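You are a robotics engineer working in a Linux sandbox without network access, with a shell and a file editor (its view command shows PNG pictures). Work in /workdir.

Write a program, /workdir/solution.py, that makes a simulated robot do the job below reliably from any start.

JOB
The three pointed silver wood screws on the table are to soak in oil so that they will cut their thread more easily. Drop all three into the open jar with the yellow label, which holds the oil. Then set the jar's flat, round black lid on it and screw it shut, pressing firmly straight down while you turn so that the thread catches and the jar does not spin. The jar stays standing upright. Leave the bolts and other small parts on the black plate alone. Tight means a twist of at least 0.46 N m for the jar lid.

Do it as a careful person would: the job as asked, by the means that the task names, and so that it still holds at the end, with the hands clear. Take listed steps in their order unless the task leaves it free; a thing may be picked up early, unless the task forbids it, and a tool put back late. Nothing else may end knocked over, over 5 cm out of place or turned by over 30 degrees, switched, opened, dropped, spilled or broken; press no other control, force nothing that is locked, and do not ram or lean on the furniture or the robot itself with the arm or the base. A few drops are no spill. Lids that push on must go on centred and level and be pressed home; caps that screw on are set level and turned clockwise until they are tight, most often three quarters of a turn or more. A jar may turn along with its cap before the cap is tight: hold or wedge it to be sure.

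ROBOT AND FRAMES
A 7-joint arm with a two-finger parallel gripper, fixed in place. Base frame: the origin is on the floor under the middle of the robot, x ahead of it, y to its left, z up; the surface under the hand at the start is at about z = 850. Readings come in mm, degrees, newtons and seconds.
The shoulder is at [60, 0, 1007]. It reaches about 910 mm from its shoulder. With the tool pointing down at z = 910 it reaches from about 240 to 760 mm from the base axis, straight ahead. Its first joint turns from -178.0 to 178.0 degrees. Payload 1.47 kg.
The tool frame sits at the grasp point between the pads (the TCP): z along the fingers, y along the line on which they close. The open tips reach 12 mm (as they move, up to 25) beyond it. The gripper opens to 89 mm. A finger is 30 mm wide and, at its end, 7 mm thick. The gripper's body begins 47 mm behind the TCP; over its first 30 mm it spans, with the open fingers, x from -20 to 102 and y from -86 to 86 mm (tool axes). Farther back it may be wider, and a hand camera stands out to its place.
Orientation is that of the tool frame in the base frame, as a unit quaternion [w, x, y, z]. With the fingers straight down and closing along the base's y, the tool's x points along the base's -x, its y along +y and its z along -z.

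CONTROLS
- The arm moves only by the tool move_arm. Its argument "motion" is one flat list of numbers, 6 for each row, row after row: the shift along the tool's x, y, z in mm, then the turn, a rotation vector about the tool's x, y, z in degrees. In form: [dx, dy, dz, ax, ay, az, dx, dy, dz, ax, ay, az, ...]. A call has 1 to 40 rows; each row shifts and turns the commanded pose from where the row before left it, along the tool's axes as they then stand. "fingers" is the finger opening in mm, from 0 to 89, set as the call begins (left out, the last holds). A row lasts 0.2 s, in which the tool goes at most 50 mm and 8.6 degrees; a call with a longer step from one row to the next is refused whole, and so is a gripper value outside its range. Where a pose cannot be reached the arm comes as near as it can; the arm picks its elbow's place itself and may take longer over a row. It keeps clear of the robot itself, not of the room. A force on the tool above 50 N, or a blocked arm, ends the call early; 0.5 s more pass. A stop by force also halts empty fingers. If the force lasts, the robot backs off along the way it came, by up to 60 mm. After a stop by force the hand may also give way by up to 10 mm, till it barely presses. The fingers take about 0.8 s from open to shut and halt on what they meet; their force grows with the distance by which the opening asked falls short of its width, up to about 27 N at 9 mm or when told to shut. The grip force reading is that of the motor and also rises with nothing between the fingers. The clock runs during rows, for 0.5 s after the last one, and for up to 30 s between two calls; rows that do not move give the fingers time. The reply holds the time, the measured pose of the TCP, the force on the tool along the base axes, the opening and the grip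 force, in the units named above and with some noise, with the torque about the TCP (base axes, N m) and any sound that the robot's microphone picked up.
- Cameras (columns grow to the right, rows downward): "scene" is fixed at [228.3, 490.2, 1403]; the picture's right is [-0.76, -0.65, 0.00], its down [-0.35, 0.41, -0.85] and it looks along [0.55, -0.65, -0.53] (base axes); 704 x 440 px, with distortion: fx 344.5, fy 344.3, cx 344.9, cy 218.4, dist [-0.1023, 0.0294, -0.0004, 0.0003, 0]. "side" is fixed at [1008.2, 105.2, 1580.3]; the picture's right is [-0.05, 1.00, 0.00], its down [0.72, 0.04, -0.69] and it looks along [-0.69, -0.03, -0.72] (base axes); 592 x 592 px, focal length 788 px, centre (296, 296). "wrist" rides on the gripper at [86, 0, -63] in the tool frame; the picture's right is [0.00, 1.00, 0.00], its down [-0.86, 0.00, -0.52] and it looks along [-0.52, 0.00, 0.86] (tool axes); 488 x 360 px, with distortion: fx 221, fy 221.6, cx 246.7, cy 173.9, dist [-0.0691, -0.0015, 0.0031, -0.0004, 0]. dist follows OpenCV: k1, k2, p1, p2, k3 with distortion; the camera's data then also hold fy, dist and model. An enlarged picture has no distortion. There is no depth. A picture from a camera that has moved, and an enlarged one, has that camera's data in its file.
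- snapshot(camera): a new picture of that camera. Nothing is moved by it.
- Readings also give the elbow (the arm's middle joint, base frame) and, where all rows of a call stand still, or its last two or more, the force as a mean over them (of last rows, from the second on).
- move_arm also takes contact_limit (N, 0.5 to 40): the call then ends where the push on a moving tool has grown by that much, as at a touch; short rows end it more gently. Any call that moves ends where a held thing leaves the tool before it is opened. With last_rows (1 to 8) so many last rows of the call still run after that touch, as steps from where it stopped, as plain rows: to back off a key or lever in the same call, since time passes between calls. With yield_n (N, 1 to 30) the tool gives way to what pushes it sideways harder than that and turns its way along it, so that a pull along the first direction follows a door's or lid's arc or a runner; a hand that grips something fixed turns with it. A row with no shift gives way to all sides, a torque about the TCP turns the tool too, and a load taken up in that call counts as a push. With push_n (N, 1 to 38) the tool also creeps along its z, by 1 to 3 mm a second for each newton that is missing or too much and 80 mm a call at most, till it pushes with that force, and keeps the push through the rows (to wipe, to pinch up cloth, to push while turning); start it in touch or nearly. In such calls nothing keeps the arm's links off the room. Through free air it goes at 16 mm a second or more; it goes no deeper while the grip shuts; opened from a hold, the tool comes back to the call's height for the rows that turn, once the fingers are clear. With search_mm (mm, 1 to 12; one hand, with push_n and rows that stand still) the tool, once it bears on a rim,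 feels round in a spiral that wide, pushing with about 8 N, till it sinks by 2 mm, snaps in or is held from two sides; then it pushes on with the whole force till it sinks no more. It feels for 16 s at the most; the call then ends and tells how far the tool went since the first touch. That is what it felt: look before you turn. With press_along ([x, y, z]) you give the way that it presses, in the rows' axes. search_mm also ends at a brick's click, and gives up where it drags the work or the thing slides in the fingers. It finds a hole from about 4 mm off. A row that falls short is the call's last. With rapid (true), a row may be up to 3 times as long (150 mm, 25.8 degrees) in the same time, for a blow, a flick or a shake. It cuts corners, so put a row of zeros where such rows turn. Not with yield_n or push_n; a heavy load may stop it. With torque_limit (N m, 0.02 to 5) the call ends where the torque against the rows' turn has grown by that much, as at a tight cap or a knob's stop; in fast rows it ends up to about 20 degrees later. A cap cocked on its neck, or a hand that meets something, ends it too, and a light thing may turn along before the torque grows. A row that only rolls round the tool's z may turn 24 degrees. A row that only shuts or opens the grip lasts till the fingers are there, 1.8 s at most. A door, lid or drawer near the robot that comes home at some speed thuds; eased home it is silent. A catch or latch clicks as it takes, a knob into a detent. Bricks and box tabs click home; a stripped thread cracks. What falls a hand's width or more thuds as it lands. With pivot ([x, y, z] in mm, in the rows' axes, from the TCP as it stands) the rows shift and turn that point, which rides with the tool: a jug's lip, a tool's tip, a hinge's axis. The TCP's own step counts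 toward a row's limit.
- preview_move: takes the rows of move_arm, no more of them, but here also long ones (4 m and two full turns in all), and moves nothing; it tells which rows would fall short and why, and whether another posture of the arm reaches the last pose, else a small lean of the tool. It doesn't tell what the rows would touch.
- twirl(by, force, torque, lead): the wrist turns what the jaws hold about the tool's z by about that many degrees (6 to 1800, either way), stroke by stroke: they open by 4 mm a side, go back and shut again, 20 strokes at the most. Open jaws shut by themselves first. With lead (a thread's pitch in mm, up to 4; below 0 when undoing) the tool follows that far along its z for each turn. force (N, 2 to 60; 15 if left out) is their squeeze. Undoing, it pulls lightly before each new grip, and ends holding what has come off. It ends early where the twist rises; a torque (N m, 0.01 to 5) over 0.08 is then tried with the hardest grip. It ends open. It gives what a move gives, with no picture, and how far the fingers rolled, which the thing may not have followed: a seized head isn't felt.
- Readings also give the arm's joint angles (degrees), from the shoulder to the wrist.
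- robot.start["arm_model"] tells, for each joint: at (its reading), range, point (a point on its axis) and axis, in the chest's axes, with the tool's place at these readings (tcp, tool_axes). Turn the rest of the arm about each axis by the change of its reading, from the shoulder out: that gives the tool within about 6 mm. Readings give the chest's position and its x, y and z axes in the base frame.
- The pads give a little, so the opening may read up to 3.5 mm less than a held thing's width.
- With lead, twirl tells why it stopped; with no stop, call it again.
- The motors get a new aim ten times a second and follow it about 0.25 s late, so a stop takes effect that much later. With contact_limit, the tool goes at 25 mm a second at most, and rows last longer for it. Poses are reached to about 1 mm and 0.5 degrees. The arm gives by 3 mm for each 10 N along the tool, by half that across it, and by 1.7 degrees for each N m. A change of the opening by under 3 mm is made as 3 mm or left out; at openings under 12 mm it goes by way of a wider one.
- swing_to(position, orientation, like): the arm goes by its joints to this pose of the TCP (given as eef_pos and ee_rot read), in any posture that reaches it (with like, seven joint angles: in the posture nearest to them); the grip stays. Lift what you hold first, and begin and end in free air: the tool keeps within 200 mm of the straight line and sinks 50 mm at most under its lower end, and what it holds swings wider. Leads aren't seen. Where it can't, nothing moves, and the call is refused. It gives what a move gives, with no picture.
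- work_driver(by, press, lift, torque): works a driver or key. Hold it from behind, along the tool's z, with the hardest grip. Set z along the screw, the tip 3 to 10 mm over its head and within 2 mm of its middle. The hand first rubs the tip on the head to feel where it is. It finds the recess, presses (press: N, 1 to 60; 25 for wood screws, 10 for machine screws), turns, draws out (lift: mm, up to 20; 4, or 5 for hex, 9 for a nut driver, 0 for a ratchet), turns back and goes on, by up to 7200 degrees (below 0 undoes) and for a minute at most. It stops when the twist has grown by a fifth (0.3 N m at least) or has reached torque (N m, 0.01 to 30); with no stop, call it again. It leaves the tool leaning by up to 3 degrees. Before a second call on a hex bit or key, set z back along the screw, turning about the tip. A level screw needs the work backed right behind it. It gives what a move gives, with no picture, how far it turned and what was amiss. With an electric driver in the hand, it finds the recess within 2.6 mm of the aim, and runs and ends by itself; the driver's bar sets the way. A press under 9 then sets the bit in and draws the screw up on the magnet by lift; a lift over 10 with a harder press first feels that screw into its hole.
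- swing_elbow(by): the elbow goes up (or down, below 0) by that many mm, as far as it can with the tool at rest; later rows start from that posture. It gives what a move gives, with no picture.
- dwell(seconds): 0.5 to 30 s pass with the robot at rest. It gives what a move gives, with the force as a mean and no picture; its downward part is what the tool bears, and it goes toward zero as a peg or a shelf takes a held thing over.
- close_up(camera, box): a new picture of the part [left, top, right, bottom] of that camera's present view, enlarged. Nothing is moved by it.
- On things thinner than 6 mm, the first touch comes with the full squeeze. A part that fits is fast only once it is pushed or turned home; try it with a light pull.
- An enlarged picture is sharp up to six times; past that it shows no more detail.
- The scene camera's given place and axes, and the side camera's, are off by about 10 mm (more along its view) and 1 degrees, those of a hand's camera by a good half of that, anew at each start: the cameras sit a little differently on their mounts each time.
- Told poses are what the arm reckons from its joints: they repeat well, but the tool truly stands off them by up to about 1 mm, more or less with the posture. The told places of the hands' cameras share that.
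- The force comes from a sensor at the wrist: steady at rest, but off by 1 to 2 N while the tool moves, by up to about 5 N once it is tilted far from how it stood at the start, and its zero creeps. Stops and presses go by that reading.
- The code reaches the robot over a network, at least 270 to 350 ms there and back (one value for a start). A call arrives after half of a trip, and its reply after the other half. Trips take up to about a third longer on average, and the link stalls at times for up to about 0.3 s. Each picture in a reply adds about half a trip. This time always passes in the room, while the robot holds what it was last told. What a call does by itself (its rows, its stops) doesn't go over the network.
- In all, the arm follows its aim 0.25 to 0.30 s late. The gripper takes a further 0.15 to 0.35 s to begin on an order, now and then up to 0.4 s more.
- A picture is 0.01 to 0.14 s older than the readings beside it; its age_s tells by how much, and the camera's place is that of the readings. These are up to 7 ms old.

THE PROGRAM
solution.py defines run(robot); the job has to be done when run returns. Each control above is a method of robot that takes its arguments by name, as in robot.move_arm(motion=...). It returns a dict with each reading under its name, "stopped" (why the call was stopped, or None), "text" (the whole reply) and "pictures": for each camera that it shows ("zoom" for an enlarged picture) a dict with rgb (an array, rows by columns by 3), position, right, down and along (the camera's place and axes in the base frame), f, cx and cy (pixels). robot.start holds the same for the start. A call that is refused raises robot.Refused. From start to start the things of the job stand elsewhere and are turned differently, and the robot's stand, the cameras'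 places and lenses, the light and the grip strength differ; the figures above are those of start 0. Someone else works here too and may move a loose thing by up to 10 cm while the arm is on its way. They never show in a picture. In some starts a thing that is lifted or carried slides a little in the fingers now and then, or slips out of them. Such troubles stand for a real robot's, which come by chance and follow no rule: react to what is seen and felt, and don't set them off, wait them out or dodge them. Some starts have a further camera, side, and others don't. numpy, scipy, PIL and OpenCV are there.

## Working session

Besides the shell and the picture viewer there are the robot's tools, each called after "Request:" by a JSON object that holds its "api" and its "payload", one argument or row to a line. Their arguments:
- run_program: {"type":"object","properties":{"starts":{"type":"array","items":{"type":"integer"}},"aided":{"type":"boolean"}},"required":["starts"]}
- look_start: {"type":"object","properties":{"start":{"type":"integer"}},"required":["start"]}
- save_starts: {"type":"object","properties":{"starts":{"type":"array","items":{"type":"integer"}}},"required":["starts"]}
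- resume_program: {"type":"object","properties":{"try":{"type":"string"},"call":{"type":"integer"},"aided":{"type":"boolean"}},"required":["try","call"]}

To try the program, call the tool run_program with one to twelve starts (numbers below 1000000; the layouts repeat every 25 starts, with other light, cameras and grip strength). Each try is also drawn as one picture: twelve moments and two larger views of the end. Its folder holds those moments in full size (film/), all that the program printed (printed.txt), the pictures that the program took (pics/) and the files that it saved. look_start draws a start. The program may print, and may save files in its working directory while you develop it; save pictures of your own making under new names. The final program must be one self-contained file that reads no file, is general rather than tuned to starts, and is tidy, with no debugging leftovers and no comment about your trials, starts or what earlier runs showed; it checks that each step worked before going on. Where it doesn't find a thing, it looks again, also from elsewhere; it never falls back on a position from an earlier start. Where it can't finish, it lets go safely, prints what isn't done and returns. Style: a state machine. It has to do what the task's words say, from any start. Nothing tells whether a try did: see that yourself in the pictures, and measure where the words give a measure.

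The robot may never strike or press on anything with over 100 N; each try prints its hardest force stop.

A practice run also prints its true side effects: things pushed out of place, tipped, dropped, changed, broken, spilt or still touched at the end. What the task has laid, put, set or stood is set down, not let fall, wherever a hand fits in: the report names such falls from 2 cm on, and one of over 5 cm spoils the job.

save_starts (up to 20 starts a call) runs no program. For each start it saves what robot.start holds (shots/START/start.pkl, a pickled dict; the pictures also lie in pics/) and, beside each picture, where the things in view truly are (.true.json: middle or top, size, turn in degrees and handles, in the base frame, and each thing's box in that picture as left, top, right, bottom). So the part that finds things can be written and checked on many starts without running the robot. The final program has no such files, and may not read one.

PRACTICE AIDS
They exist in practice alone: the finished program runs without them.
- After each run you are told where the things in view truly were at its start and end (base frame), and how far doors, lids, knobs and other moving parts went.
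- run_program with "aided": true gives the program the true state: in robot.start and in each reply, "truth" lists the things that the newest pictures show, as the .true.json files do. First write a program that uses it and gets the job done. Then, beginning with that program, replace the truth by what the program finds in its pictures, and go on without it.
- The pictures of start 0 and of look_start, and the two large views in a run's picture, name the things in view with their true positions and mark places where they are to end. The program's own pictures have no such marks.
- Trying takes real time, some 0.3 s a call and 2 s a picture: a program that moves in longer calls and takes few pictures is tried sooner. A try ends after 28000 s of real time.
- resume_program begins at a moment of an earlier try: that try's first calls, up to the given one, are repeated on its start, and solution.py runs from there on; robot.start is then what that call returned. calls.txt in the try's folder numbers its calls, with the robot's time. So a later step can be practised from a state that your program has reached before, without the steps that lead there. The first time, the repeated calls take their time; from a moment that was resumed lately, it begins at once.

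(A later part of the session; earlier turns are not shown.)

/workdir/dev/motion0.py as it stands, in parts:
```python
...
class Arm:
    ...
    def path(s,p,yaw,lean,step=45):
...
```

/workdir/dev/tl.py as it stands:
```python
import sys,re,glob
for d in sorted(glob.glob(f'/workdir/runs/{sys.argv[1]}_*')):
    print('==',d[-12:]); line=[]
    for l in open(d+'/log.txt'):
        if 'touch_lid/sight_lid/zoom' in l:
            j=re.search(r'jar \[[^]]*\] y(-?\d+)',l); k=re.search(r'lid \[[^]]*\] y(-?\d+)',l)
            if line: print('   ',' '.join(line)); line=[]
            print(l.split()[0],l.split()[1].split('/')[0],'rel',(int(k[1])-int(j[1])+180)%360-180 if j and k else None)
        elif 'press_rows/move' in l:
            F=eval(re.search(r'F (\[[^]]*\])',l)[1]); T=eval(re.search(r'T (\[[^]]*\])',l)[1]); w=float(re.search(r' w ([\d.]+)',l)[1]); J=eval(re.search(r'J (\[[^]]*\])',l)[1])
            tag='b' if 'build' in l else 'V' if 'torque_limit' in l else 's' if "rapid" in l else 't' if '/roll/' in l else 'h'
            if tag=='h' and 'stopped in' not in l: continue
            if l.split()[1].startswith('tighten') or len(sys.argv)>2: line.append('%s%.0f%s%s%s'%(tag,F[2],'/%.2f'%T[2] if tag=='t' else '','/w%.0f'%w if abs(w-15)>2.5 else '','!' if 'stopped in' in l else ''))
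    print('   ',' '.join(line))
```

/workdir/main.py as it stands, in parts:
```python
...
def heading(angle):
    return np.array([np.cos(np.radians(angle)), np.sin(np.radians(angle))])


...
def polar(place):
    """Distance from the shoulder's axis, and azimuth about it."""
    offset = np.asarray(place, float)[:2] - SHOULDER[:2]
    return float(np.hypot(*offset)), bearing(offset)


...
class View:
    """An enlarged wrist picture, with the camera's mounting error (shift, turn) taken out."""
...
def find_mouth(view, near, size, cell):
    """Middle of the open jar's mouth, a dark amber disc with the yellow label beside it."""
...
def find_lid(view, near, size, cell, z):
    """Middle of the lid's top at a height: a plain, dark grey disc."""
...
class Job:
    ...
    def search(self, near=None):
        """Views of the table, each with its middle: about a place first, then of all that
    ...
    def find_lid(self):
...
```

Request:
{"api": "run_program", "payload": {
  "starts": [8,13,10,11,3],
  "aided": true
}}

```text
start 8: the program ran to its end; ended at 836 s after 457 calls; force stops 6, the hardest at 54 N; side effects: none; picture: runs/057_start8/film.png
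truly, at the start (base frame, mm): wood screw middle [442.0, -51.0, 854.0], turned 69.0 degrees; ink jar middle [627.0, 90.0, 895.0], turned 68.0 degrees; wood screw middle [719.0, -189.0, 854.0], turned -45.0 degrees; wood screw middle [489.0, -255.0, 854.0], turned -125.0 degrees; jar lid middle [438.0, 57.0, 857.0], turned -45.0 degrees; long tape strip middle [462.0, 229.0, 857.0], its own corners [[343.0, 306.0, 860.0], [546.0, 121.0, 883.0], [580.0, 154.0, 874.0], [376.0, 341.0, 864.0]], 100% lying open
truly, at the end (base frame, mm): wood screw middle [636.0, 116.0, 857.0], turned -29.0 degrees; ink jar middle [630.0, 108.0, 895.0], turned -18.0 degrees; wood screw middle [629.0, 98.0, 857.0], turned -1.0 degrees; wood screw middle [650.0, 99.0, 862.0], turned -108.0 degrees; jar lid middle [630.0, 108.0, 936.0], turned -27.0 degrees; short tape strip middle [549.0, 224.0, 855.0], its own corners [[503.0, 257.0, 851.0], [576.0, 177.0, 866.0], [594.0, 192.0, 863.0], [521.0, 273.0, 852.0]], 100% lying open; short tape strip middle [578.0, 254.0, 852.0], its own corners [[527.0, 276.0, 852.0], [616.0, 213.0, 860.0], [630.0, 232.0, 857.0], [541.0, 296.0, 852.0]], 100% lying open; cloth tape roll middle [827.0, 99.0, 874.0], turned -45.0 degrees; release paper middle [495.0, 262.0, 859.0], its own corners [[324.0, 305.0, 863.0], [548.0, 102.0, 893.0], [666.0, 220.0, 862.0], [442.0, 424.0, 887.0]], 100% lying open; long tape strip middle [462.0, 229.0, 857.0], its own corners [[343.0, 306.0, 860.0], [546.0, 121.0, 883.0], [580.0, 154.0, 874.0], [376.0, 341.0, 864.0]], 100% lying open; cardboard spacer middle [798.0, -34.0, 852.0], turned -37.0 degrees; ink spatula middle [661.0, 350.0, 857.0], turned 127.0 degrees; cardboard spacer middle [758.0, -121.0, 852.0],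 turned -51.0 degrees; short tape strip middle [451.0, 316.0, 854.0], its own corners [[400.0, 340.0, 861.0], [486.0, 273.0, 852.0], [501.0, 292.0, 851.0], [415.0, 358.0, 865.0]], 100% lying open; cardboard spacer middle [839.0, -72.0, 852.0], turned -20.0 degrees; short tape strip middle [480.0, 345.0, 856.0], its own corners [[435.0, 376.0, 868.0], [509.0, 298.0, 851.0], [526.0, 314.0, 851.0], [453.0, 392.0, 871.0]], 100% lying open
misfit 0.22921016068349814 [-1.2   4.48 -4.3   0.12  0.23  0.21]
silver 296.25
silver 577.75
silver 677.25
sunk 8.600472188859953
top 946.7
top 943.9
TIGHTEN: stopped in row 3: the force on the tool passed its limit at 53 N (the readings are from after the stop); the commanded pose is now the measured one
top 944.0
top 943.8
TIGHTEN: stopped in row 3: the force on the tool passed its limit at 54 N (the readings are from after the stop); the commanded pose is now the measured one
top 943.9
top 944.0
TIGHTEN: stopped in row 3: the force on the tool passed its limit at 50 N (the readings are from after the stop); the commanded pose is now the measured one
top 943.9
top 943.8
TIGHTEN: stopped in row 3: the force on the tool passed its limit at 54 N (the readings are from after the stop); the commanded pose is now the measured one
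top 943.9
top 943.7
TIGHTEN: stopped in row 3: the force on the tool passed its limit at 50 N (the readings are from after the stop); the commanded pose is now the measured one
top 943.8
top 943.8
TIGHTEN: stopped in row 4: the force on the tool passed its limit at 52 N (the readings are from after the stop); the commanded pose is now the measured one
Not done: the lid is on, but wasn't felt to reach 0.46 N m.

start 13: the program ran to its end; ended at 920 s after 509 calls; force stops 5, the hardest at 54 N; side effects: none; picture: runs/057_start13/film.png
truly, at the start (base frame, mm): wood screw middle [472.0, -114.0, 854.0], turned -56.0 degrees; ink jar middle [707.0, -49.0, 895.0], turned -1.0 degrees; wood screw middle [694.0, 164.0, 854.0], turned -54.0 degrees; wood screw middle [513.0, -103.0, 854.0], turned 151.0 degrees; jar lid middle [474.0, 92.0, 857.0], turned -45.0 degrees; long tape strip middle [497.0, 265.0, 857.0], its own corners [[379.0, 341.0, 860.0], [582.0, 156.0, 883.0], [615.0, 190.0, 874.0], [412.0, 376.0, 864.0]], 100% lying open
truly, at the end (base frame, mm): wood screw middle [720.0, -45.0, 857.0], turned 168.0 degrees; ink jar middle [721.0, -33.0, 895.0], turned 108.0 degrees; wood screw middle [716.0, -27.0, 857.0], turned -166.0 degrees; wood screw middle [705.0, -15.0, 857.0], turned -141.0 degrees; jar lid middle [721.0, -33.0, 936.0], turned 152.0 degrees; cardboard spacer middle [793.0, -86.0, 852.0], turned -51.0 degrees; cardboard spacer middle [833.0, 2.0, 852.0], turned -37.0 degrees; cardboard spacer middle [837.0, -122.0, 852.0], turned -33.0 degrees; cardboard spacer middle [875.0, -37.0, 852.0], turned -20.0 degrees; cloth tape roll middle [863.0, 135.0, 874.0], turned -45.0 degrees; short tape strip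 middle [584.0, 260.0, 855.0], its own corners [[538.0, 292.0, 851.0], [612.0, 212.0, 866.0], [629.0, 228.0, 863.0], [556.0, 308.0, 852.0]], 100% lying open; short tape strip middle [614.0, 289.0, 852.0], its own corners [[562.0, 312.0, 852.0], [651.0, 248.0, 860.0], [665.0, 267.0, 857.0], [576.0, 331.0, 852.0]], 100% lying open; long tape strip middle [497.0, 265.0, 857.0], its own corners [[379.0, 341.0, 860.0], [582.0, 156.0, 883.0], [615.0, 190.0, 874.0], [412.0, 376.0, 864.0]], 100% lying open; release paper middle [530.0, 298.0, 859.0], its own corners [[360.0, 340.0, 863.0], [584.0, 137.0, 893.0], [701.0, 255.0, 862.0], [478.0, 459.0, 887.0]], 100% lying open
misfit 0.1631175441005874 [ 1.81 -1.94  6.76  0.17  0.01  0.4 ]
silver 329.25
silver 628.5
silver 762.5
sunk 8.599688475859807
top 946.9
top 944.0
TIGHTEN: stopped in row 4: the force on the tool passed its limit at 53 N (the readings are from after the stop); the commanded pose is now the measured one
top 944.2
top 943.9
TIGHTEN: stopped in row 2: the force on the tool passed its limit at 51 N (the readings are from after the stop); the commanded pose is now the measured one
top 944.1
top 944.0
TIGHTEN: stopped in row 5: the force on the tool passed its limit at 54 N (the readings are from after the stop); the commanded pose is now the measured one
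top 944.0
top 944.0
TIGHTEN: stopped in row 5: the force on the tool passed its limit at 53 N (the readings are from after the stop); the commanded pose is now the measured one
top 943.9
top 944.0
TIGHTEN: stopped in row 3: the force on the tool passed its limit at 50 N (the readings are from after the stop); the commanded pose is now the measured one
top 944.1
top 943.8
Done: the screws are in the oil and the lid is tight.

start 10: the program ran to its end; ended at 430 s after 234 calls; force stops 0; side effects: none; picture: runs/057_start10/film.png
truly, at the start (base frame, mm): wood screw middle [464.0, -130.0, 854.0], turned 21.0 degrees; ink jar middle [641.0, 109.0, 895.0], turned -69.0 degrees; wood screw middle [646.0, -154.0, 854.0], turned 58.0 degrees; wood screw middle [673.0, -272.0, 854.0], turned 71.0 degrees; jar lid middle [368.0, 127.0, 857.0], turned -45.0 degrees
truly, at the end (base frame, mm): wood screw middle [630.0, 104.0, 857.0], turned 60.0 degrees; ink jar middle [640.0, 102.0, 895.0], turned -73.0 degrees; wood screw middle [647.0, 95.0, 857.0], turned 47.0 degrees; wood screw middle [646.0, 112.0, 857.0], turned -127.0 degrees; jar lid middle [640.0, 102.0, 936.0], turned 41.0 degrees; cloth tape roll middle [757.0, 170.0, 874.0], turned -45.0 degrees; cardboard spacer middle [727.0, 37.0, 852.0], turned -37.0 degrees; cardboard spacer middle [687.0, -51.0, 852.0], turned -51.0 degrees; cardboard spacer middle [769.0, -2.0, 852.0], turned -20.0 degrees; cardboard spacer middle [730.0, -87.0, 852.0], turned -33.0 degrees; short tape strip middle [478.0, 295.0, 855.0], its own corners [[432.0, 327.0, 851.0], [505.0, 247.0, 866.0], [523.0, 263.0, 863.0], [450.0, 343.0, 852.0]], 100% lying open; short tape strip middle [508.0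, 324.0, 852.0], its own corners [[456.0, 347.0, 852.0], [545.0, 283.0, 860.0], [559.0, 302.0, 857.0], [470.0, 366.0, 852.0]], 100% lying open; battery charger middle [924.0, 220.0, 879.0], turned -59.0 degrees; ink spatula middle [590.0, 421.0, 857.0], turned 127.0 degrees; release paper middle [424.0, 333.0, 859.0], its own corners [[254.0, 375.0, 863.0], [478.0, 172.0, 893.0], [595.0, 291.0, 862.0], [372.0, 494.0, 887.0]], 100% lying open; long tape strip middle [391.0, 300.0, 857.0], its own corners [[273.0, 377.0, 860.0], [476.0, 192.0, 883.0], [509.0, 225.0, 874.0], [306.0, 411.0, 864.0]], 100% lying open
misfit 0.11801748800144063 [ 3.19 -6.17 -2.19  0.29 -0.07 -0.02]
PICK_SCREW: the fingers didn't shut on a screw
silver 0.0
silver 325.25
silver 650.75
silver 776.0
sunk 9.199136239734003
top 947.2
top 944.1
Done: the screws are in the oil and the lid is tight.

start 11: the program ran to its end; ended at 697 s after 381 calls; force stops 2, the hardest at 53 N; side effects: none; picture: runs/057_start11/film.png
truly, at the start (base frame, mm): wood screw middle [635.0, -116.0, 854.0], turned -72.0 degrees; ink jar middle [680.0, 49.0, 895.0], turned -2.0 degrees; wood screw middle [679.0, -167.0, 854.0], turned -74.0 degrees; wood screw middle [450.0, -110.0, 854.0], turned -170.0 degrees; long tape strip middle [462.0, 300.0, 857.0], its own corners [[343.0, 377.0, 860.0], [546.0, 192.0, 883.0], [580.0, 225.0, 874.0], [376.0, 411.0, 864.0]], 100% lying open; jar lid middle [438.0, 127.0, 857.0], turned -45.0 degrees; release paper middle [495.0, 333.0, 859.0], its own corners [[324.0, 375.0, 863.0], [548.0, 172.0, 893.0], [666.0, 291.0, 862.0], [442.0, 494.0, 887.0]], 100% lying open; short tape strip middle [451.0, 387.0, 854.0], its own corners [[400.0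, 411.0, 861.0], [486.0, 344.0, 852.0], [501.0, 363.0, 851.0], [415.0, 429.0, 865.0]], 100% lying open; short tape strip middle [549.0, 295.0, 855.0], its own corners [[503.0, 327.0, 851.0], [576.0, 248.0, 866.0], [594.0, 263.0, 863.0], [521.0, 343.0, 852.0]], 100% lying open; short tape strip middle [480.0, 416.0, 856.0], its own corners [[435.0, 447.0, 868.0], [509.0, 368.0, 851.0], [526.0, 385.0, 851.0], [453.0, 462.0, 871.0]], 100% lying open; short tape strip middle [578.0, 325.0, 852.0], its own corners [[527.0, 347.0, 852.0], [615.0, 283.0, 860.0], [630.0, 302.0, 857.0], [541.0, 366.0, 852.0]], 100% lying open
truly, at the end (base frame, mm): wood screw middle [675.0, 54.0, 857.0], turned 69.0 degrees; ink jar middle [678.0, 57.0, 895.0], turned -132.0 degrees; wood screw middle [693.0, 56.0, 857.0], turned -95.0 degrees; wood screw middle [702.0, 60.0, 857.0], turned 93.0 degrees; jar lid middle [678.0, 57.0, 936.0], turned -76.0 degrees; cardboard spacer middle [798.0, 37.0, 852.0], turned -37.0 degrees; cardboard spacer middle [758.0, -51.0, 852.0], turned -51.0 degrees; cloth tape roll middle [827.0, 170.0, 874.0], turned -45.0 degrees; cardboard spacer middle [839.0, -2.0, 852.0], turned -20.0 degrees; cardboard spacer middle [801.0, -87.0, 852.0], turned -33.0 degrees; short tape strip middle [549.0, 295.0, 855.0], its own corners [[503.0, 327.0, 851.0], [576.0, 248.0, 866.0], [594.0, 263.0, 863.0], [521.0, 343.0, 852.0]], 100% lying open; short tape strip middle [578.0, 325.0, 852.0], its own corners [[527.0, 347.0, 852.0], [615.0, 283.0, 860.0], [630.0, 302.0, 857.0], [541.0, 366.0, 852.0]], 100% lying open; long tape strip middle [462.0, 300.0, 857.0], its own corners [[343.0, 377.0, 860.0], [546.0, 192.0, 883.0], [580.0, 225.0, 874.0], [376.0, 411.0,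 864.0]], 100% lying open; release paper middle [495.0, 333.0, 859.0], its own corners [[324.0, 375.0, 863.0], [548.0, 172.0, 893.0], [666.0, 291.0, 862.0], [442.0, 494.0, 887.0]], 100% lying open; battery charger middle [994.0, 220.0, 879.0], turned -59.0 degrees; ink spatula middle [661.0, 421.0, 857.0], turned 127.0 degrees
misfit 0.4198918448221706 [ 1.41 -1.36 -8.23  0.38  0.12 -0.9 ]
silver 216.25
PICK_SCREW: stopped in row 4: the held thing left the tool; the commanded pose is now the measured one
silver 215.25
silver 481.5
silver 648.5
sunk 8.39967804858145
top 947.6
top 944.7
TIGHTEN: stopped in row 3: the force on the tool passed its limit at 50 N (the readings are from after the stop); the commanded pose is now the measured one
top 944.6
top 944.7
TIGHTEN: the fingers gave way under the press
top 944.5
top 944.3
TIGHTEN: stopped in row 3: the force on the tool passed its limit at 53 N (the readings are from after the stop); the commanded pose is now the measured one
top 944.6
top 944.7
Done: the screws are in the oil and the lid is tight.

start 3: the program ran to its end; ended at 425 s after 201 calls; force stops 3, the hardest at 119 N; side effects: ink yellow was pushed out of place; picture: runs/057_start3/film.png
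truly, at the start (base frame, mm): wood screw middle [344.0, 98.0, 854.0], turned -152.0 degrees; ink jar middle [620.0, 179.0, 895.0], turned 118.0 degrees; wood screw middle [715.0, 152.0, 854.0], turned -89.0 degrees; wood screw middle [486.0, 90.0, 854.0], turned -162.0 degrees; jar lid middle [403.0, 163.0, 857.0], turned -45.0 degrees
truly, at the end (base frame, mm): wood screw middle [677.0, 195.0, 857.0], turned 24.0 degrees; ink jar middle [683.0, 182.0, 895.0], turned -69.0 degrees; wood screw middle [682.0, 189.0, 861.0], turned -3.0 degrees; wood screw middle [672.0, 202.0, 857.0], turned -156.0 degrees; cardboard spacer middle [723.0, -15.0, 852.0], turned -51.0 degrees; cardboard spacer middle [766.0, -51.0, 852.0], turned -33.0 degrees; jar lid middle [843.0, -102.0, 857.0], turned 27.0 degrees; cardboard spacer middle [804.0, 34.0, 852.0], turned -20.0 degrees; cardboard spacer middle [762.0, 72.0, 852.0], turned -37.0 degrees; cloth tape roll middle [792.0, 205.0, 874.0], turned -45.0 degrees; squeegee middle [844.0, -358.0, 861.0], turned -45.0 degrees
misfit 0.28796515087987545 [ 1.75 -1.1   2.06 -0.5   0.11  0.19]
silver 269.25
silver 500.0
silver 666.75
sunk 4.700076412016642
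top 957.3
PICK_LID: no grasp is both in reach and clear of the jar
top 956.7
PICK_LID: no grasp is both in reach and clear of the jar
top 949.4
RUN_DOWN: stopped in row 2: the force on the tool passed its limit at 50 N (the readings are from after the stop); the commanded pose is now the measured one
top 952.1
PICK_LID: no grasp is both in reach and clear of the jar
PICK_LID: the lid isn't where it was seen
PICK_LID: the lid isn't where it was seen
PICK_LID: the lid isn't where it was seen
PICK_LID: the lid isn't where it was seen
PICK_LID: the lid isn't where it was seen
Not done: the lid isn't on the jar.
```

```bash
cd /workdir && python3 dev/tl.py 057
```

```text
== /057_start10
133 run_down rel 10
177 tighten rel 122
    b9 b16 b25/w10 b34/w10 b41/w11 b42/w10 b45/w10 t44/0.45/w10 s46/w10 s45/w10 s46/w10 s47/w10 s46/w10 s47/w10 s47/w10 s46/w10 s48/w10 s46/w10 s46/w10 s47/w10 s45/w10 s47/w10 s47/w10 s46/w10 s47/w10 s46/w10 s47/w10 s47/w10 V3/w10!
== /057_start11
129 run_down rel -49
168 tighten rel 65
    b9 b18 b25 b34 b38 b43 b44 t46/0.38 s46 s47 s47 s46 s47 s45 s46 s46 s47 s46 s47 s4/w12!
210 run_down rel 56
229 tighten rel 56
    b9 b18 b26 b32 b34/w20 b44/w11 t42/0.27
251 run_down rel 56
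270 tighten rel 56
    b9 b17 b24 b33 b39 b43 b43 b45 t46/0.46 s46 s46 s46 s47/w11 s3/w10!
297 run_down rel 56
319 tighten rel 56
    b9 b18 b26 b33 b40 b43 b44 b45 t42/0.21/w21 t43/0.43/w21 s44/w21 s46/w22 s46/w22 s46/w22 s46/w22 s46/w22 s48/w22 s48/w22 s48/w22 s47/w22 s47/w22 s48/w22 s47/w22 s47/w22 s47/w22 s48/w22 s48/w22 s48/w22 s47/w22 s48/w22 V6!
== /057_start13
126 run_down rel -59
166 tighten rel 55
    b8 b16 b23 b31 b39 b42 b43 b45 t46/0.34 s46 s2/w11!
187 run_down rel 47
206 tighten rel 48
    b8 b16 b23 b32 b40/w20 b41 b44 b45 t46/0.37 s46 s46 s46 s47 s47 s46 s46 s46 s46 s46 s46 s46/w11 s3/w9!
250 run_down rel 45
272 tighten rel 45
    b8 b16 b24 b31 b38/w20 b42/w12 b44/w12 t46/0.32/w12 s46/w12 s46/w12 s45/w12 s46/w12 s47/w11 s47/w12 s47/w12 s45/w11 s47/w12 s47/w12 s47/w12 s47/w12 s45/w11 s47/w11 s47/w12 s47/w12 s45/w12 s46/w11 s47/w12 s3/w10!
328 run_down rel 44
348 tighten rel 44
    b8 b16 b23 b32 b38/w20 b43/w11 b44/w11 b45/w11 t46/0.36/w11 s47/w12 s46/w11 s46/w11 s47/w11 s46/w11 s46/w11 s46/w11 s3/w10!
382 run_down rel 43
402 tighten rel 44
    b8 b16 b23 b32/w18 b38/w10 b42/w10 b45/w10 t44/0.35/w10 s45/w10 s48/w10 s46/w10 s45/w10 s2/w10!
428 run_down rel 44
451 tighten rel 43
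    b8 b16 b24 b31/w11 b39/w12 b42/w12 b44/w12 t46/0.33 s45 s45 s47 s47 s46 s47 s47 s46 s47 s47 s46 s47 s47 s47 s47 s46 s47 s47 s45 s47 V4/w10!
== s/057_start3
111 run_down rel -172
124 run_down rel -173
134 run_down rel -173
142 run_down rel 176
    
== s/057_start8
125 run_down rel -112
166 tighten rel 1
    b9 b18 b25 b34 b40 b43 b44 t45/0.36 s46 s46 s46 s46 s46 s46 s46 s3!
200 run_down rel -8
218 tighten rel -7
    b9 b18 b26 b34 b40 b43 b44 b45 t46/0.39 s46 s46 s46 s46 s46 s48 s46 s46 s47 s48 s46 s46 s2!
261 run_down rel -9
279 tighten rel -9
    b9 b18 b26 b34 b40 b42 b45 t44/0.37 s46 s46 s46 s3!
303 run_down rel -9
322 tighten rel -9
    b9 b18 b26 b34 b40 b44 t43/0.40 s46 s46 s46 s46 s46 s46 s46 s47 s45 s47 s47 s46 s46 s2!
366 run_down rel -9
385 tighten rel -10
    b9 b18 b25 b34 b40 b43 b44 t45/0.38 s46 s46 s46 s46 s46 s4!
413 run_down rel -9
432 tighten rel -9
    b9 b18 b25 b34 b40 b43 b45 t44/0.46 s45 s46 s46 s47 s3!
```

```bash
cd /workdir; sed -n '100,160p' runs/057_start3/log.txt | sed -e 's/screw \[[^]]*\] y-\?[0-9]* t[0-9]* ;\? \?//g' -e 's/ J \[.*E \[[^]]*\]//' -e 's/stops so far: //' -e 's/; the commanded.*//' | cut -c1-300
```

```text
100 pick_lid/back_off/go/move {'motion': 4} t=195 [403.3, 164.0, 931.8] yaw-154 lean [0.1, 0.0] F [-0.4, 0.2, 0.0] T [-0.03, -0.06, -0.01] w 67.9 
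101 seat_lid/locate_jar/sight_jar/travel/go/move {'motion': 9} t=197 [558.9, 160.5, 1024.7] yaw-162 lean [-0.1, -0.1] F [-0.1, 0.0, 0.6] T [0.0, -0.02, -0.01] w 67.9 
102 seat_lid/locate_jar/sight_jar/zoom [45, 0, 440, 291] jar [620, 179, 895] y118 t0 ; lid [558, 160, 1010] y-53 t0
103 seat_lid/go/move {'motion': 3} t=200 [620.1, 180.7, 977.1] yaw-162 lean [0.1, 0.0] F [-0.4, -0.2, 0.4] T [0.04, -0.07, -0.01] w 67.9 
104 seat_lid/feel/move {'motion': 8, 'contact_limit': 3.0} t=202 [620.3, 181.1, 962.4] yaw-162 lean [0.1, 0.0] F [-0.1, 0.2, 1.0] T [-0.01, -0.04, -0.01] w 67.9 stopped in row 6: the force on the tool changed by as much as was asked
105 seat_lid/move {'motion': 5, 'push_n': 14, 'search_mm': 5} t=220 [614.2, 182.4, 957.6] yaw-162 lean [1.7, -1.4] F [0.9, -0.2, 8.8] T [0.11, -0.1, -0.03] w 67.9 the tool went since the first touch: [-6.5, 1.1, -5.1]
106 seat_lid/unload/move {'motion': 2} t=221 [613.2, 182.1, 957.7] yaw-162 lean [1.5, -1.6] F [1.4, -0.1, 5.4] T [0.13, -0.12, -0.02] w 67.9 
107 seat_lid/grip/move {'motion': 7, 'fingers': 89.0} t=225 [613.7, 181.6, 956.1] yaw-162 lean [1.4, -1.6] F [-0.3, -0.2, 0.8] T [0.04, -0.05, -0.01] w 88.8 
108 seat_lid/back_off/go/move {'motion': 4} t=227 [612.0, 182.7, 1013.6] yaw-162 lean [1.1, -2.0] F [-0.2, -0.4, 0.4] T [0.06, -0.03, -0.01] w 88.8 
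109 seat_lid/back_off/go/move {'motion': 1} t=228 [612.3, 183.7, 1015.7] yaw-162 lean [1.4, -1.6] F [0.0, -0.3, 0.2] T [0.05, -0.01, -0.01] w 88.8 
110 run_down/touch_lid/sight_lid/travel/go/move {'motion': 3, 'fingers': 89.0} t=230 [620.1, 179.9, 1052.4] yaw-162 lean [0.1, 0.0] F [-0.4, 0.1, 0.2] T [-0.01, -0.07, -0.01] w 88.8 
111 run_down/touch_lid/sight_lid/zoom [143, 84, 343, 231] jar [618, 182, 895] y117 t0 ; lid [612, 181, 943] y-55 t17
112 run_down/touch_lid/go/move {'motion': 26, 'fingers': 14.0} t=236 [615.6, 183.5, 1015.5] yaw13 lean [0.1, 0.4] F [-0.4, 0.0, 0.3] T [0.0, -0.07, -0.01] w 14.4 
113 run_down/touch_lid/brace {'by': -18} t=238 [615.5, 183.5, 1015.8] yaw13 lean [0.1, 0.4] F [-0.6, -0.4, 0.5] T [0.06, -0.1, -0.01] w 14.4 
114 run_down/touch_lid/brace {'by': -18} t=239 [615.5, 183.4, 1015.6] yaw13 lean [-0.0, 0.3] F [-0.1, -0.6, 0.4] T [0.09, -0.02, -0.01] w 14.4 
115 run_down/touch_lid/brace {'by': -18} t=240 [615.5, 183.6, 1015.7] yaw13 lean [-0.0, 0.3] F [-0.3, -0.4, 0.1] T [0.07, -0.04, -0.01] w 14.4 
116 run_down/touch_lid/go/move {'motion': 2} t=241 [616.1, 183.1, 991.0] yaw13 lean [0.1, 0.2] F [-0.4, -0.5, 0.2] T [0.08, -0.06, -0.01] w 14.4 
117 run_down/touch_lid/feel/move {'motion': 7, 'contact_limit': 3.0} t=243 [616.8, 183.0, 982.3] yaw13 lean [-0.2, -0.1] F [0.1, -0.4, 1.4] T [0.04, -0.02, -0.01] w 14.4 stopped in row 4: the force on the tool changed by as much as was asked
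118 run_down/let_go/grip/move {'motion': 7, 'fingers': 29.4} t=246 [616.8, 183.0, 982.4] yaw13 lean [-0.2, -0.1] F [-0.1, -0.5, 0.7] T [0.08, -0.02, -0.01] w 29.3 
119 run_down/let_go/back_off/go/move {'motion': 3} t=247 [615.9, 182.9, 1032.4] yaw13 lean [-0.2, -0.1] F [0.1, -0.3, 0.3] T [0.05, 0.02, -0.01] w 29.3 
120 recover/get_clear/grip/move {'motion': 7, 'fingers': 41.3} t=251 [615.9, 183.0, 1032.4] yaw13 lean [-0.2, -0.1] F [0.3, -0.4, 0.4] T [0.06, 0.04, -0.01] w 41.3 
121 find_lid/sight_lid/travel/go/move {'motion': 28, 'fingers': 89.0} t=258 [621.1, 180.1, 1050.4] yaw-162 lean [0.0, -0.2] F [-0.5, -0.3, 0.3] T [0.05, -0.07, -0.01] w 88.8 
122 find_lid/sight_lid/zoom [142, 85, 343, 234] jar [618, 182, 895] y117 t0 ; lid [613, 181, 943] y-56 t16
123 run_down/touch_lid/sight_lid/travel/go/move {'motion': 3, 'fingers': 89.0} t=261 [620.1, 180.5, 1051.5] yaw-162 lean [0.2, 0.3] F [-0.3, -0.5, 0.0] T [0.08, -0.05, -0.01] w 88.8 
124 run_down/touch_lid/sight_lid/zoom [144, 84, 345, 233] jar [618, 182, 895] y117 t0 ; lid [613, 181, 943] y-56 t16
125 run_down/touch_lid/go/move {'motion': 26, 'fingers': 14.0} t=267 [615.9, 183.8, 1018.5] yaw13 lean [0.1, -0.1] F [-0.3, -0.5, 0.1] T [0.08, -0.05, -0.01] w 14.4 
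126 run_down/touch_lid/go/move {'motion': 3} t=269 [616.0, 182.6, 991.2] yaw13 lean [0.0, -0.2] F [0.2, -0.2, 0.3] T [0.04, 0.03, 0.0] w 14.4 
127 run_down/touch_lid/feel/move {'motion': 7, 'contact_limit': 3.0} t=271 [617.0, 183.6, 981.7] yaw13 lean [0.0, -0.2] F [-0.1, -0.8, 1.0] T [0.1, -0.06, -0.02] w 14.4 stopped in row 5: the force on the tool changed by as much as was asked
128 run_down/let_go/grip/move {'motion': 7, 'fingers': 29.4} t=273 [616.5, 182.7, 981.9] yaw13 lean [-0.4, 0.1] F [-0.5, -0.4, 0.3] T [0.08, -0.08, -0.01] w 29.3 
129 run_down/let_go/back_off/go/move {'motion': 3} t=275 [616.4, 183.2, 1032.5] yaw13 lean [-0.4, 0.1] F [0.0, -0.5, 0.1] T [0.09, 0.0, -0.01] w 29.3 
130 recover/get_clear/grip/move {'motion': 7, 'fingers': 41.3} t=279 [616.4, 183.1, 1032.1] yaw13 lean [-0.4, 0.1] F [0.1, -0.4, 0.2] T [0.07, 0.0, -0.01] w 41.3 
131 find_lid/sight_lid/travel/go/move {'motion': 27, 'fingers': 89.0} t=286 [620.9, 180.3, 1051.5] yaw-162 lean [0.1, 0.0] F [-0.2, -0.3, 0.3] T [0.05, -0.03, 0.0] w 88.8 
132 find_lid/sight_lid/zoom [143, 85, 344, 233] jar [618, 182, 895] y117 t0 ; lid [613, 181, 943] y-56 t16
133 run_down/touch_lid/sight_lid/travel/go/move {'motion': 3, 'fingers': 89.0} t=288 [620.9, 180.2, 1051.4] yaw-162 lean [0.1, 0.0] F [0.1, -0.5, 0.2] T [0.08, 0.01, -0.01] w 88.8 
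134 run_down/touch_lid/sight_lid/zoom [143, 85, 344, 233] jar [618, 182, 895] y117 t0 ; lid [613, 181, 943] y-56 t16
135 run_down/touch_lid/go/move {'motion': 25, 'fingers': 14.0} t=294 [616.1, 183.3, 1017.0] yaw13 lean [0.2, 0.1] F [-0.4, -0.4, 0.4] T [0.07, -0.07, -0.01] w 13.7 
136 run_down/touch_lid/go/move {'motion': 2} t=296 [615.7, 183.1, 990.8] yaw13 lean [-0.1, -0.2] F [-0.3, -0.4, 0.5] T [0.07, -0.04, -0.01] w 13.7 
137 run_down/touch_lid/feel/move {'motion': 7, 'contact_limit': 3.0} t=298 [616.6, 184.0, 974.4] yaw13 lean [-0.1, -0.2] F [-0.7, -0.3, 3.6] T [0.0, -0.05, 0.01] w 13.9 stopped in row 7: the force on the tool changed by as much as was asked
138 run_down/turn_until/build_press/bear_down/press_rows/move {'motion': 3} t=300 [617.1, 183.4, 975.0] yaw13 lean [-0.2, -0.3] F [-0.8, -0.6, 2.4] T [0.07, -0.05, -0.01] w 13.7 1, the hardest at 50 N | stopped in row 2: the force on the tool passed its limit at 50 N (the readings are from after the
139 recover/get_clear/grip/move {'motion': 7, 'fingers': 25.7} t=303 [616.6, 182.1, 977.9] yaw13 lean [-0.2, -0.5] F [0.9, -1.0, 1.4] T [0.09, 0.07, 0.0] w 25.7 2, the hardest at 50 N | stopped in row 7: the force on the tool passed its limit at 50 N (the readings are from after the stop)
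140 recover/get_clear/go/move {'motion': 4} t=304 [616.7, 182.8, 1036.3] yaw13 lean [-0.2, -0.1] F [-0.4, -0.1, 0.6] T [0.03, -0.06, -0.01] w 25.7 2, the hardest at 50 N
141 run_down/touch_lid/sight_lid/travel/go/move {'motion': 27, 'fingers': 89.0} t=312 [616.7, 183.0, 1053.9] yaw-162 lean [-0.1, 0.1] F [-0.6, -0.3, 0.6] T [0.05, -0.09, -0.01] w 88.8 2, the hardest at 50 N
142 run_down/touch_lid/sight_lid/zoom [143, 84, 345, 233] jar [626, 178, 895] y128 t0 ; lid [627, 171, 943] y-56 t0
143 run_down/touch_lid/go/move {'motion': 26, 'fingers': 14.0} t=319 [626.3, 172.2, 1020.0] yaw13 lean [0.5, -0.1] F [0.0, -0.8, 0.6] T [0.11, 0.0, 0.0] w 13.7 2, the hardest at 50 N
144 run_down/touch_lid/go/move {'motion': 2} t=320 [625.0, 171.4, 993.8] yaw13 lean [-0.0, 0.1] F [-0.1, 0.1, 0.6] T [0.0, -0.02, 0.0] w 13.7 2, the hardest at 50 N
145 run_down/touch_lid/feel/move {'motion': 7, 'contact_limit': 3.0} t=322 [626.5, 171.7, 977.1] yaw13 lean [-0.1, -0.2] F [0.5, 0.3, 2.5] T [-0.02, 0.05, -0.03] w 13.7 2, the hardest at 50 N | stopped in row 7: the force on the tool changed by as much as was asked
146 run_down/let_go/grip/move {'motion': 7, 'fingers': 28.7} t=326 [625.8, 172.9, 979.1] yaw13 lean [0.1, -0.2] F [-0.3, 0.2, -0.1] T [0.0, -0.03, 0.0] w 28.8 3, the hardest at 119 N | stopped in row 3: the force on the tool passed its limit at 119 N (the readings are from after the stop)
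147 run_down/let_go/back_off/go/move {'motion': 3} t=327 [625.9, 172.2, 1029.6] yaw13 lean [0.1, -0.2] F [0.0, -0.6, 0.7] T [0.1, 0.01, -0.01] w 28.8 3, the hardest at 119 N
148 recover/get_clear/grip/move {'motion': 7, 'fingers': 40.8} t=331 [626.0, 172.3, 1029.6] yaw13 lean [0.1, -0.2] F [-0.1, -0.4, 0.8] T [0.07, -0.01, -0.01] w 40.8 3, the hardest at 119 N
149 find_lid/sight_lid/travel/go/move {'motion': 28, 'fingers': 89.0} t=338 [617.3, 182.3, 1050.4] yaw-162 lean [0.2, 0.3] F [-0.4, -0.6, 0.9] T [0.1, -0.06, -0.01] w 88.3 3, the hardest at 119 N
150 find_lid/sight_lid/zoom [142, 85, 344, 234] jar [683, 182, 895] y-69 t0 ; screw [672, 202, 857] y-156 t150
151 find_lid/search/travel/go/move {'motion': 7, 'fingers': 89.0} t=341 [585.9, 160.4, 1171.5] yaw-163 lean [28.0, 8.6] F [-0.7, -0.2, 0.9] T [0.01, -0.01, 0.0] w 88.3 3, the hardest at 119 N
152 find_lid/search/zoom [118, 78, 372, 265] jar [683, 182, 895] y-69 t0 ; screw [672, 202, 857] y-156 t150
153 find_lid/search/travel/go/move {'motion': 7, 'fingers': 89.0} t=344 [516.9, -0.2, 1170.8] yaw180 lean [29.8, -0.2] F [-0.1, 0.0, 1.2] T [0.01, 0.09, 0.0] w 88.3 3, the hardest at 119 N
154 find_lid/search/zoom [119, 142, 372, 329] jar [683, 182, 895] y-69 t0 ; screw [672, 202, 857] y-156 t150
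155 find_lid/search/zoom [117, 0, 371, 188] jar [683, 182, 895] y-69 t0 ; screw [672, 202, 857] y-156 t150
156 find_lid/zoom [250, 0, 343, 69] jar [683, 182, 895] y-69 t0 ; screw [672, 202, 857] y-156 t150
157 pick_lid/sight_lid/travel/go/move {'motion': 11, 'fingers': 89.0} t=350 [730.5, -85.5, 968.9] yaw173 lean [-0.2, 0.1] F [-0.5, -0.5, 1.4] T [0.07, -0.08, -0.01] w 88.3 3, the hardest at 119 N
158 pick_lid/sight_lid/zoom [94, 0, 393, 221] jar [683, 182, 895] y-69 t0 ; lid [843, -102, 857] y27 t0
159 recover/get_clear/grip/move {'motion': 7, 'fingers': 89.0} t=353 [730.6, -85.3, 968.9] yaw173 lean [-0.2, 0.1] F [-0.5, -0.6, 1.5] T [0.09, -0.07, -0.01] w 88.3 3, the hardest at 119 N
160 recover/get_clear/go/move {'motion': 4} t=354 [706.2, -82.0, 1029.1] yaw173 lean [-0.1, 0.2] F [-0.2, -0.4, 0.4] T [0.08, -0.02, -0.01] w 88.3 3, the hardest at 119 N
```

View /workdir/runs/057_start3/film.png

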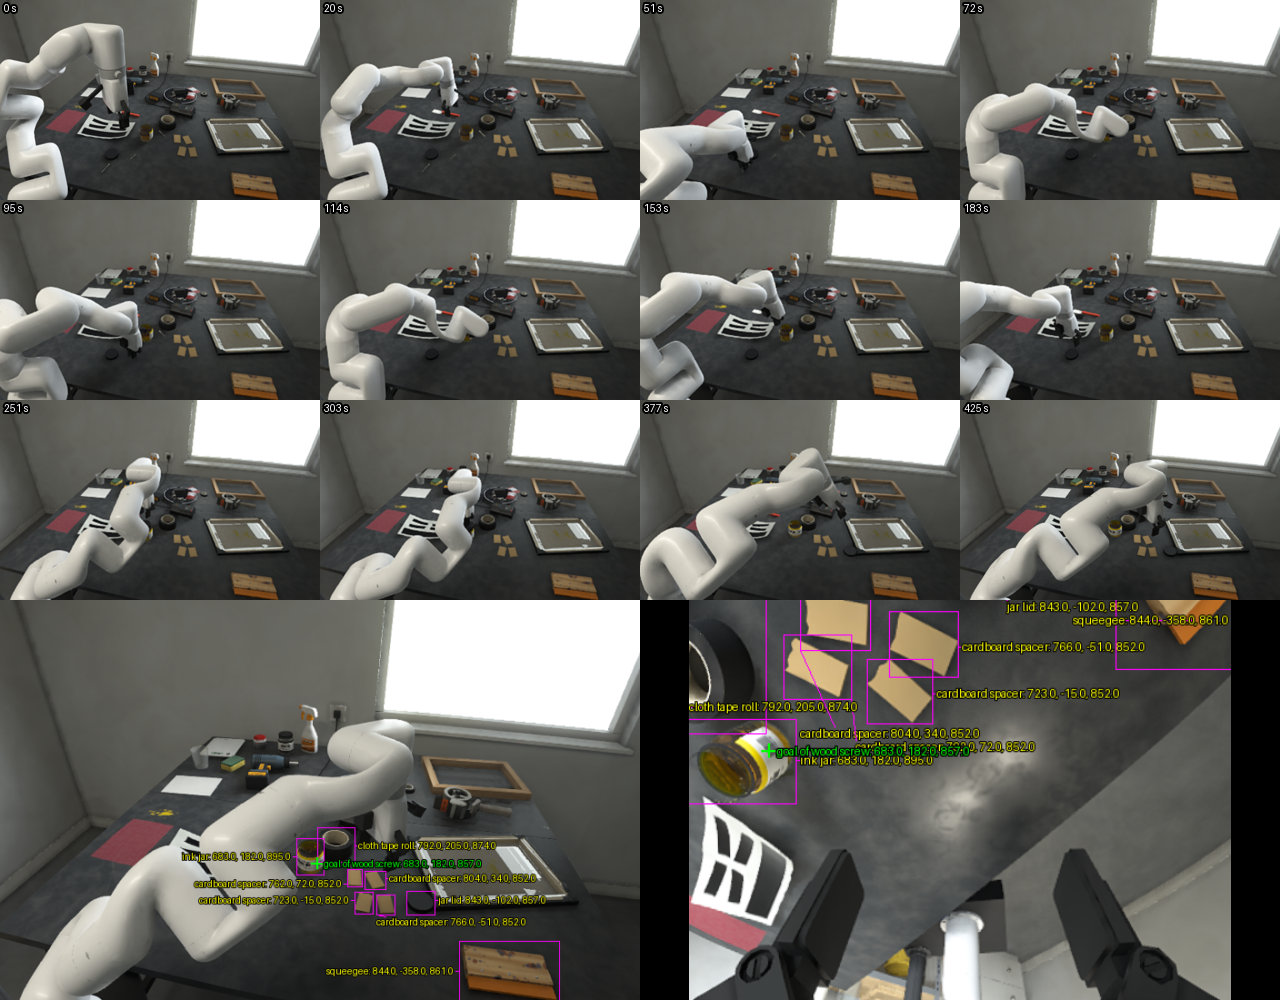

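```bash
cd /workdir; cat > dev/t6.py <<'EOF'
import sys,glob,pickle,re,numpy as np
sys.path.insert(0,'/workdir'); from main import *
for d in sorted(glob.glob('/workdir/runs/0[3-9]*')):
    try: D=pickle.load(open(d+'/data.pkl','rb'))
    except Exception: continue
    s=[x for x in D if x['where'].startswith('seat_lid')]
    c=[x for x in D if x['where'].startswith('check_jar/locate')]
    p=[x for x in D if x['where'].startswith('pick_lid/sight')]
    if not s or not c: continue
    def T(x,n): return np.array([t['centre'][:2] for t in x['truth'] if t['name']==n][0],float)
    def est(x):
        j=T(x,'ink jar'); f=find_mouth(View(x['pic'],x['error']),j,300,0.75)
        a=polar(j)[1]; return np.array([heading(a),heading(a+90)])@(f-j)
    L=open(d+'/log.txt').read().split('\n')
    fl=[l for l in L if ' seat_lid/feel' in l][0]; pos=np.array(eval(re.search(r't=\d+ (\[[^]]*\])',fl)[1]))
    j=T(s[0],'ink jar'); a=polar(j)[1]; M=np.array([heading(a),heading(a+90)])
    lid=T(p[-1],'jar lid'); e=find_lid(View(p[-1]['pic'],p[-1]['error']),lid,130,0.5,865)-lid
    print(d[-11:],'above',est(c[-1]).round(1),'beside',est(s[0]).round(1),'liderr',e.round(1),'tcp-jar',(M@(pos[:2]-j)).round(1),'z',pos[2],'SEARCH' if any('search_mm' in l for l in L) else '')
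EOF
python3 dev/t6.py
```

```text
/041_start1 above [ 0.4 -0.4] beside [ 0.7 -0.4] liderr [0.9 0.5] tcp-jar [0.8 0.1] z 953.5 
/041_start2 above [-0.3 -0.1] beside [-0.6  0.3] liderr [-0.7  0. ] tcp-jar [-0.7 -0.3] z 961.7 SEARCH
/041_start4 above [-0.8  0. ] beside [-0.1  0. ] liderr [ 0.2 -0.2] tcp-jar [ 0.  -0.3] z 954.5 
/041_start5 above [0.8 1.3] beside [0.9 1.3] liderr [1.4 1.9] tcp-jar [0.7 1.6] z 954.4 
/041_start6 above [-1.2  0.3] beside [-0.8  0.3] liderr [-0.4  0.8] tcp-jar [-0.4  0.3] z 962.4 SEARCH
/047_start0 above [0.7 0.1] beside [ 1.1 -0.2] liderr [0.9 0.7] tcp-jar [ 0.1 -0.3] z 963.8 SEARCH
047_start12 above [ 0.2 -1.1] beside [ 0.1 -1.4] liderr [ 2.2 -0.3] tcp-jar [-0.1 -1.7] z 962.9 SEARCH
/047_start3 above [0.2 1. ] beside [0.7 0.9] liderr [0.2 1.2] tcp-jar [0.9 0.5] z 962.1 SEARCH
/047_start6 above [-1.4  0.4] beside [-1.   0.4] liderr [-0.6  0.6] tcp-jar [-1.5  0.1] z 953.7 
/047_start7 above [ 0.2 -0.6] beside [-0.2 -0.5] liderr [-0.  -0.6] tcp-jar [-0.1  0. ] z 954.8 
/047_start9 above [-0.5  1.1] beside [-0.1  0.8] liderr [-0.2  0.4] tcp-jar [-0.2  0.3] z 955.0 
051_start10 above [0.5 1.1] beside [0.2 0.8] liderr [0.4 1.1] tcp-jar [0.8 1.5] z 954.5 
051_start11 above [-1.3  1.3] beside [-1.2  1. ] liderr [-0.   0.4] tcp-jar [-2.5  0.6] z 954.0 
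051_start13 above [0.9 1. ] beside [1.1 0.9] liderr [0.8 0.6] tcp-jar [0.6 1.2] z 962.7 SEARCH
051_start14 above [0.1 0.3] beside [0.7 0.3] liderr [0.3 1. ] tcp-jar [-0.2  1.1] z 953.8 
051_start37 above [-0.5  1.5] beside [0.  1.5] liderr [-1.   0.4] tcp-jar [0.5 1. ] z 954.1 
/051_start8 above [-0.7 -0.4] beside [-0.3 -0.4] liderr [-0.1 -1. ] tcp-jar [-0.7 -0.5] z 953.7 
057_start10 above [0.6 1.1] beside [0.6 1.2] liderr [0.5 1.1] tcp-jar [1.8 1.3] z 963.1 SEARCH
057_start11 above [-1.2  1.5] beside [-1.3  1. ] liderr [-0.2  0.2] tcp-jar [-1.7  1.1] z 954.5 
057_start13 above [0.7 0.8] beside [0.7 0.6] liderr [0.8 0.7] tcp-jar [0.4 0.5] z 961.6 SEARCHTraceback (most recent call last):
  File "/workdir/dev/t6.py", line 17, in <module>
    lid=T(p[-1],'jar lid'); e=find_lid(View(p[-1]['pic'],p[-1]['error']),lid,130,0.5,865)-lid
                              ~~~~~~~~~~~~~~~~~~~~~~~~~~~~~~~~~~~~~~~~~~~~~~~~~~~~~~~~~~~^~~~
TypeError: unsupported operand type(s) for -: 'NoneType' and 'float'
```

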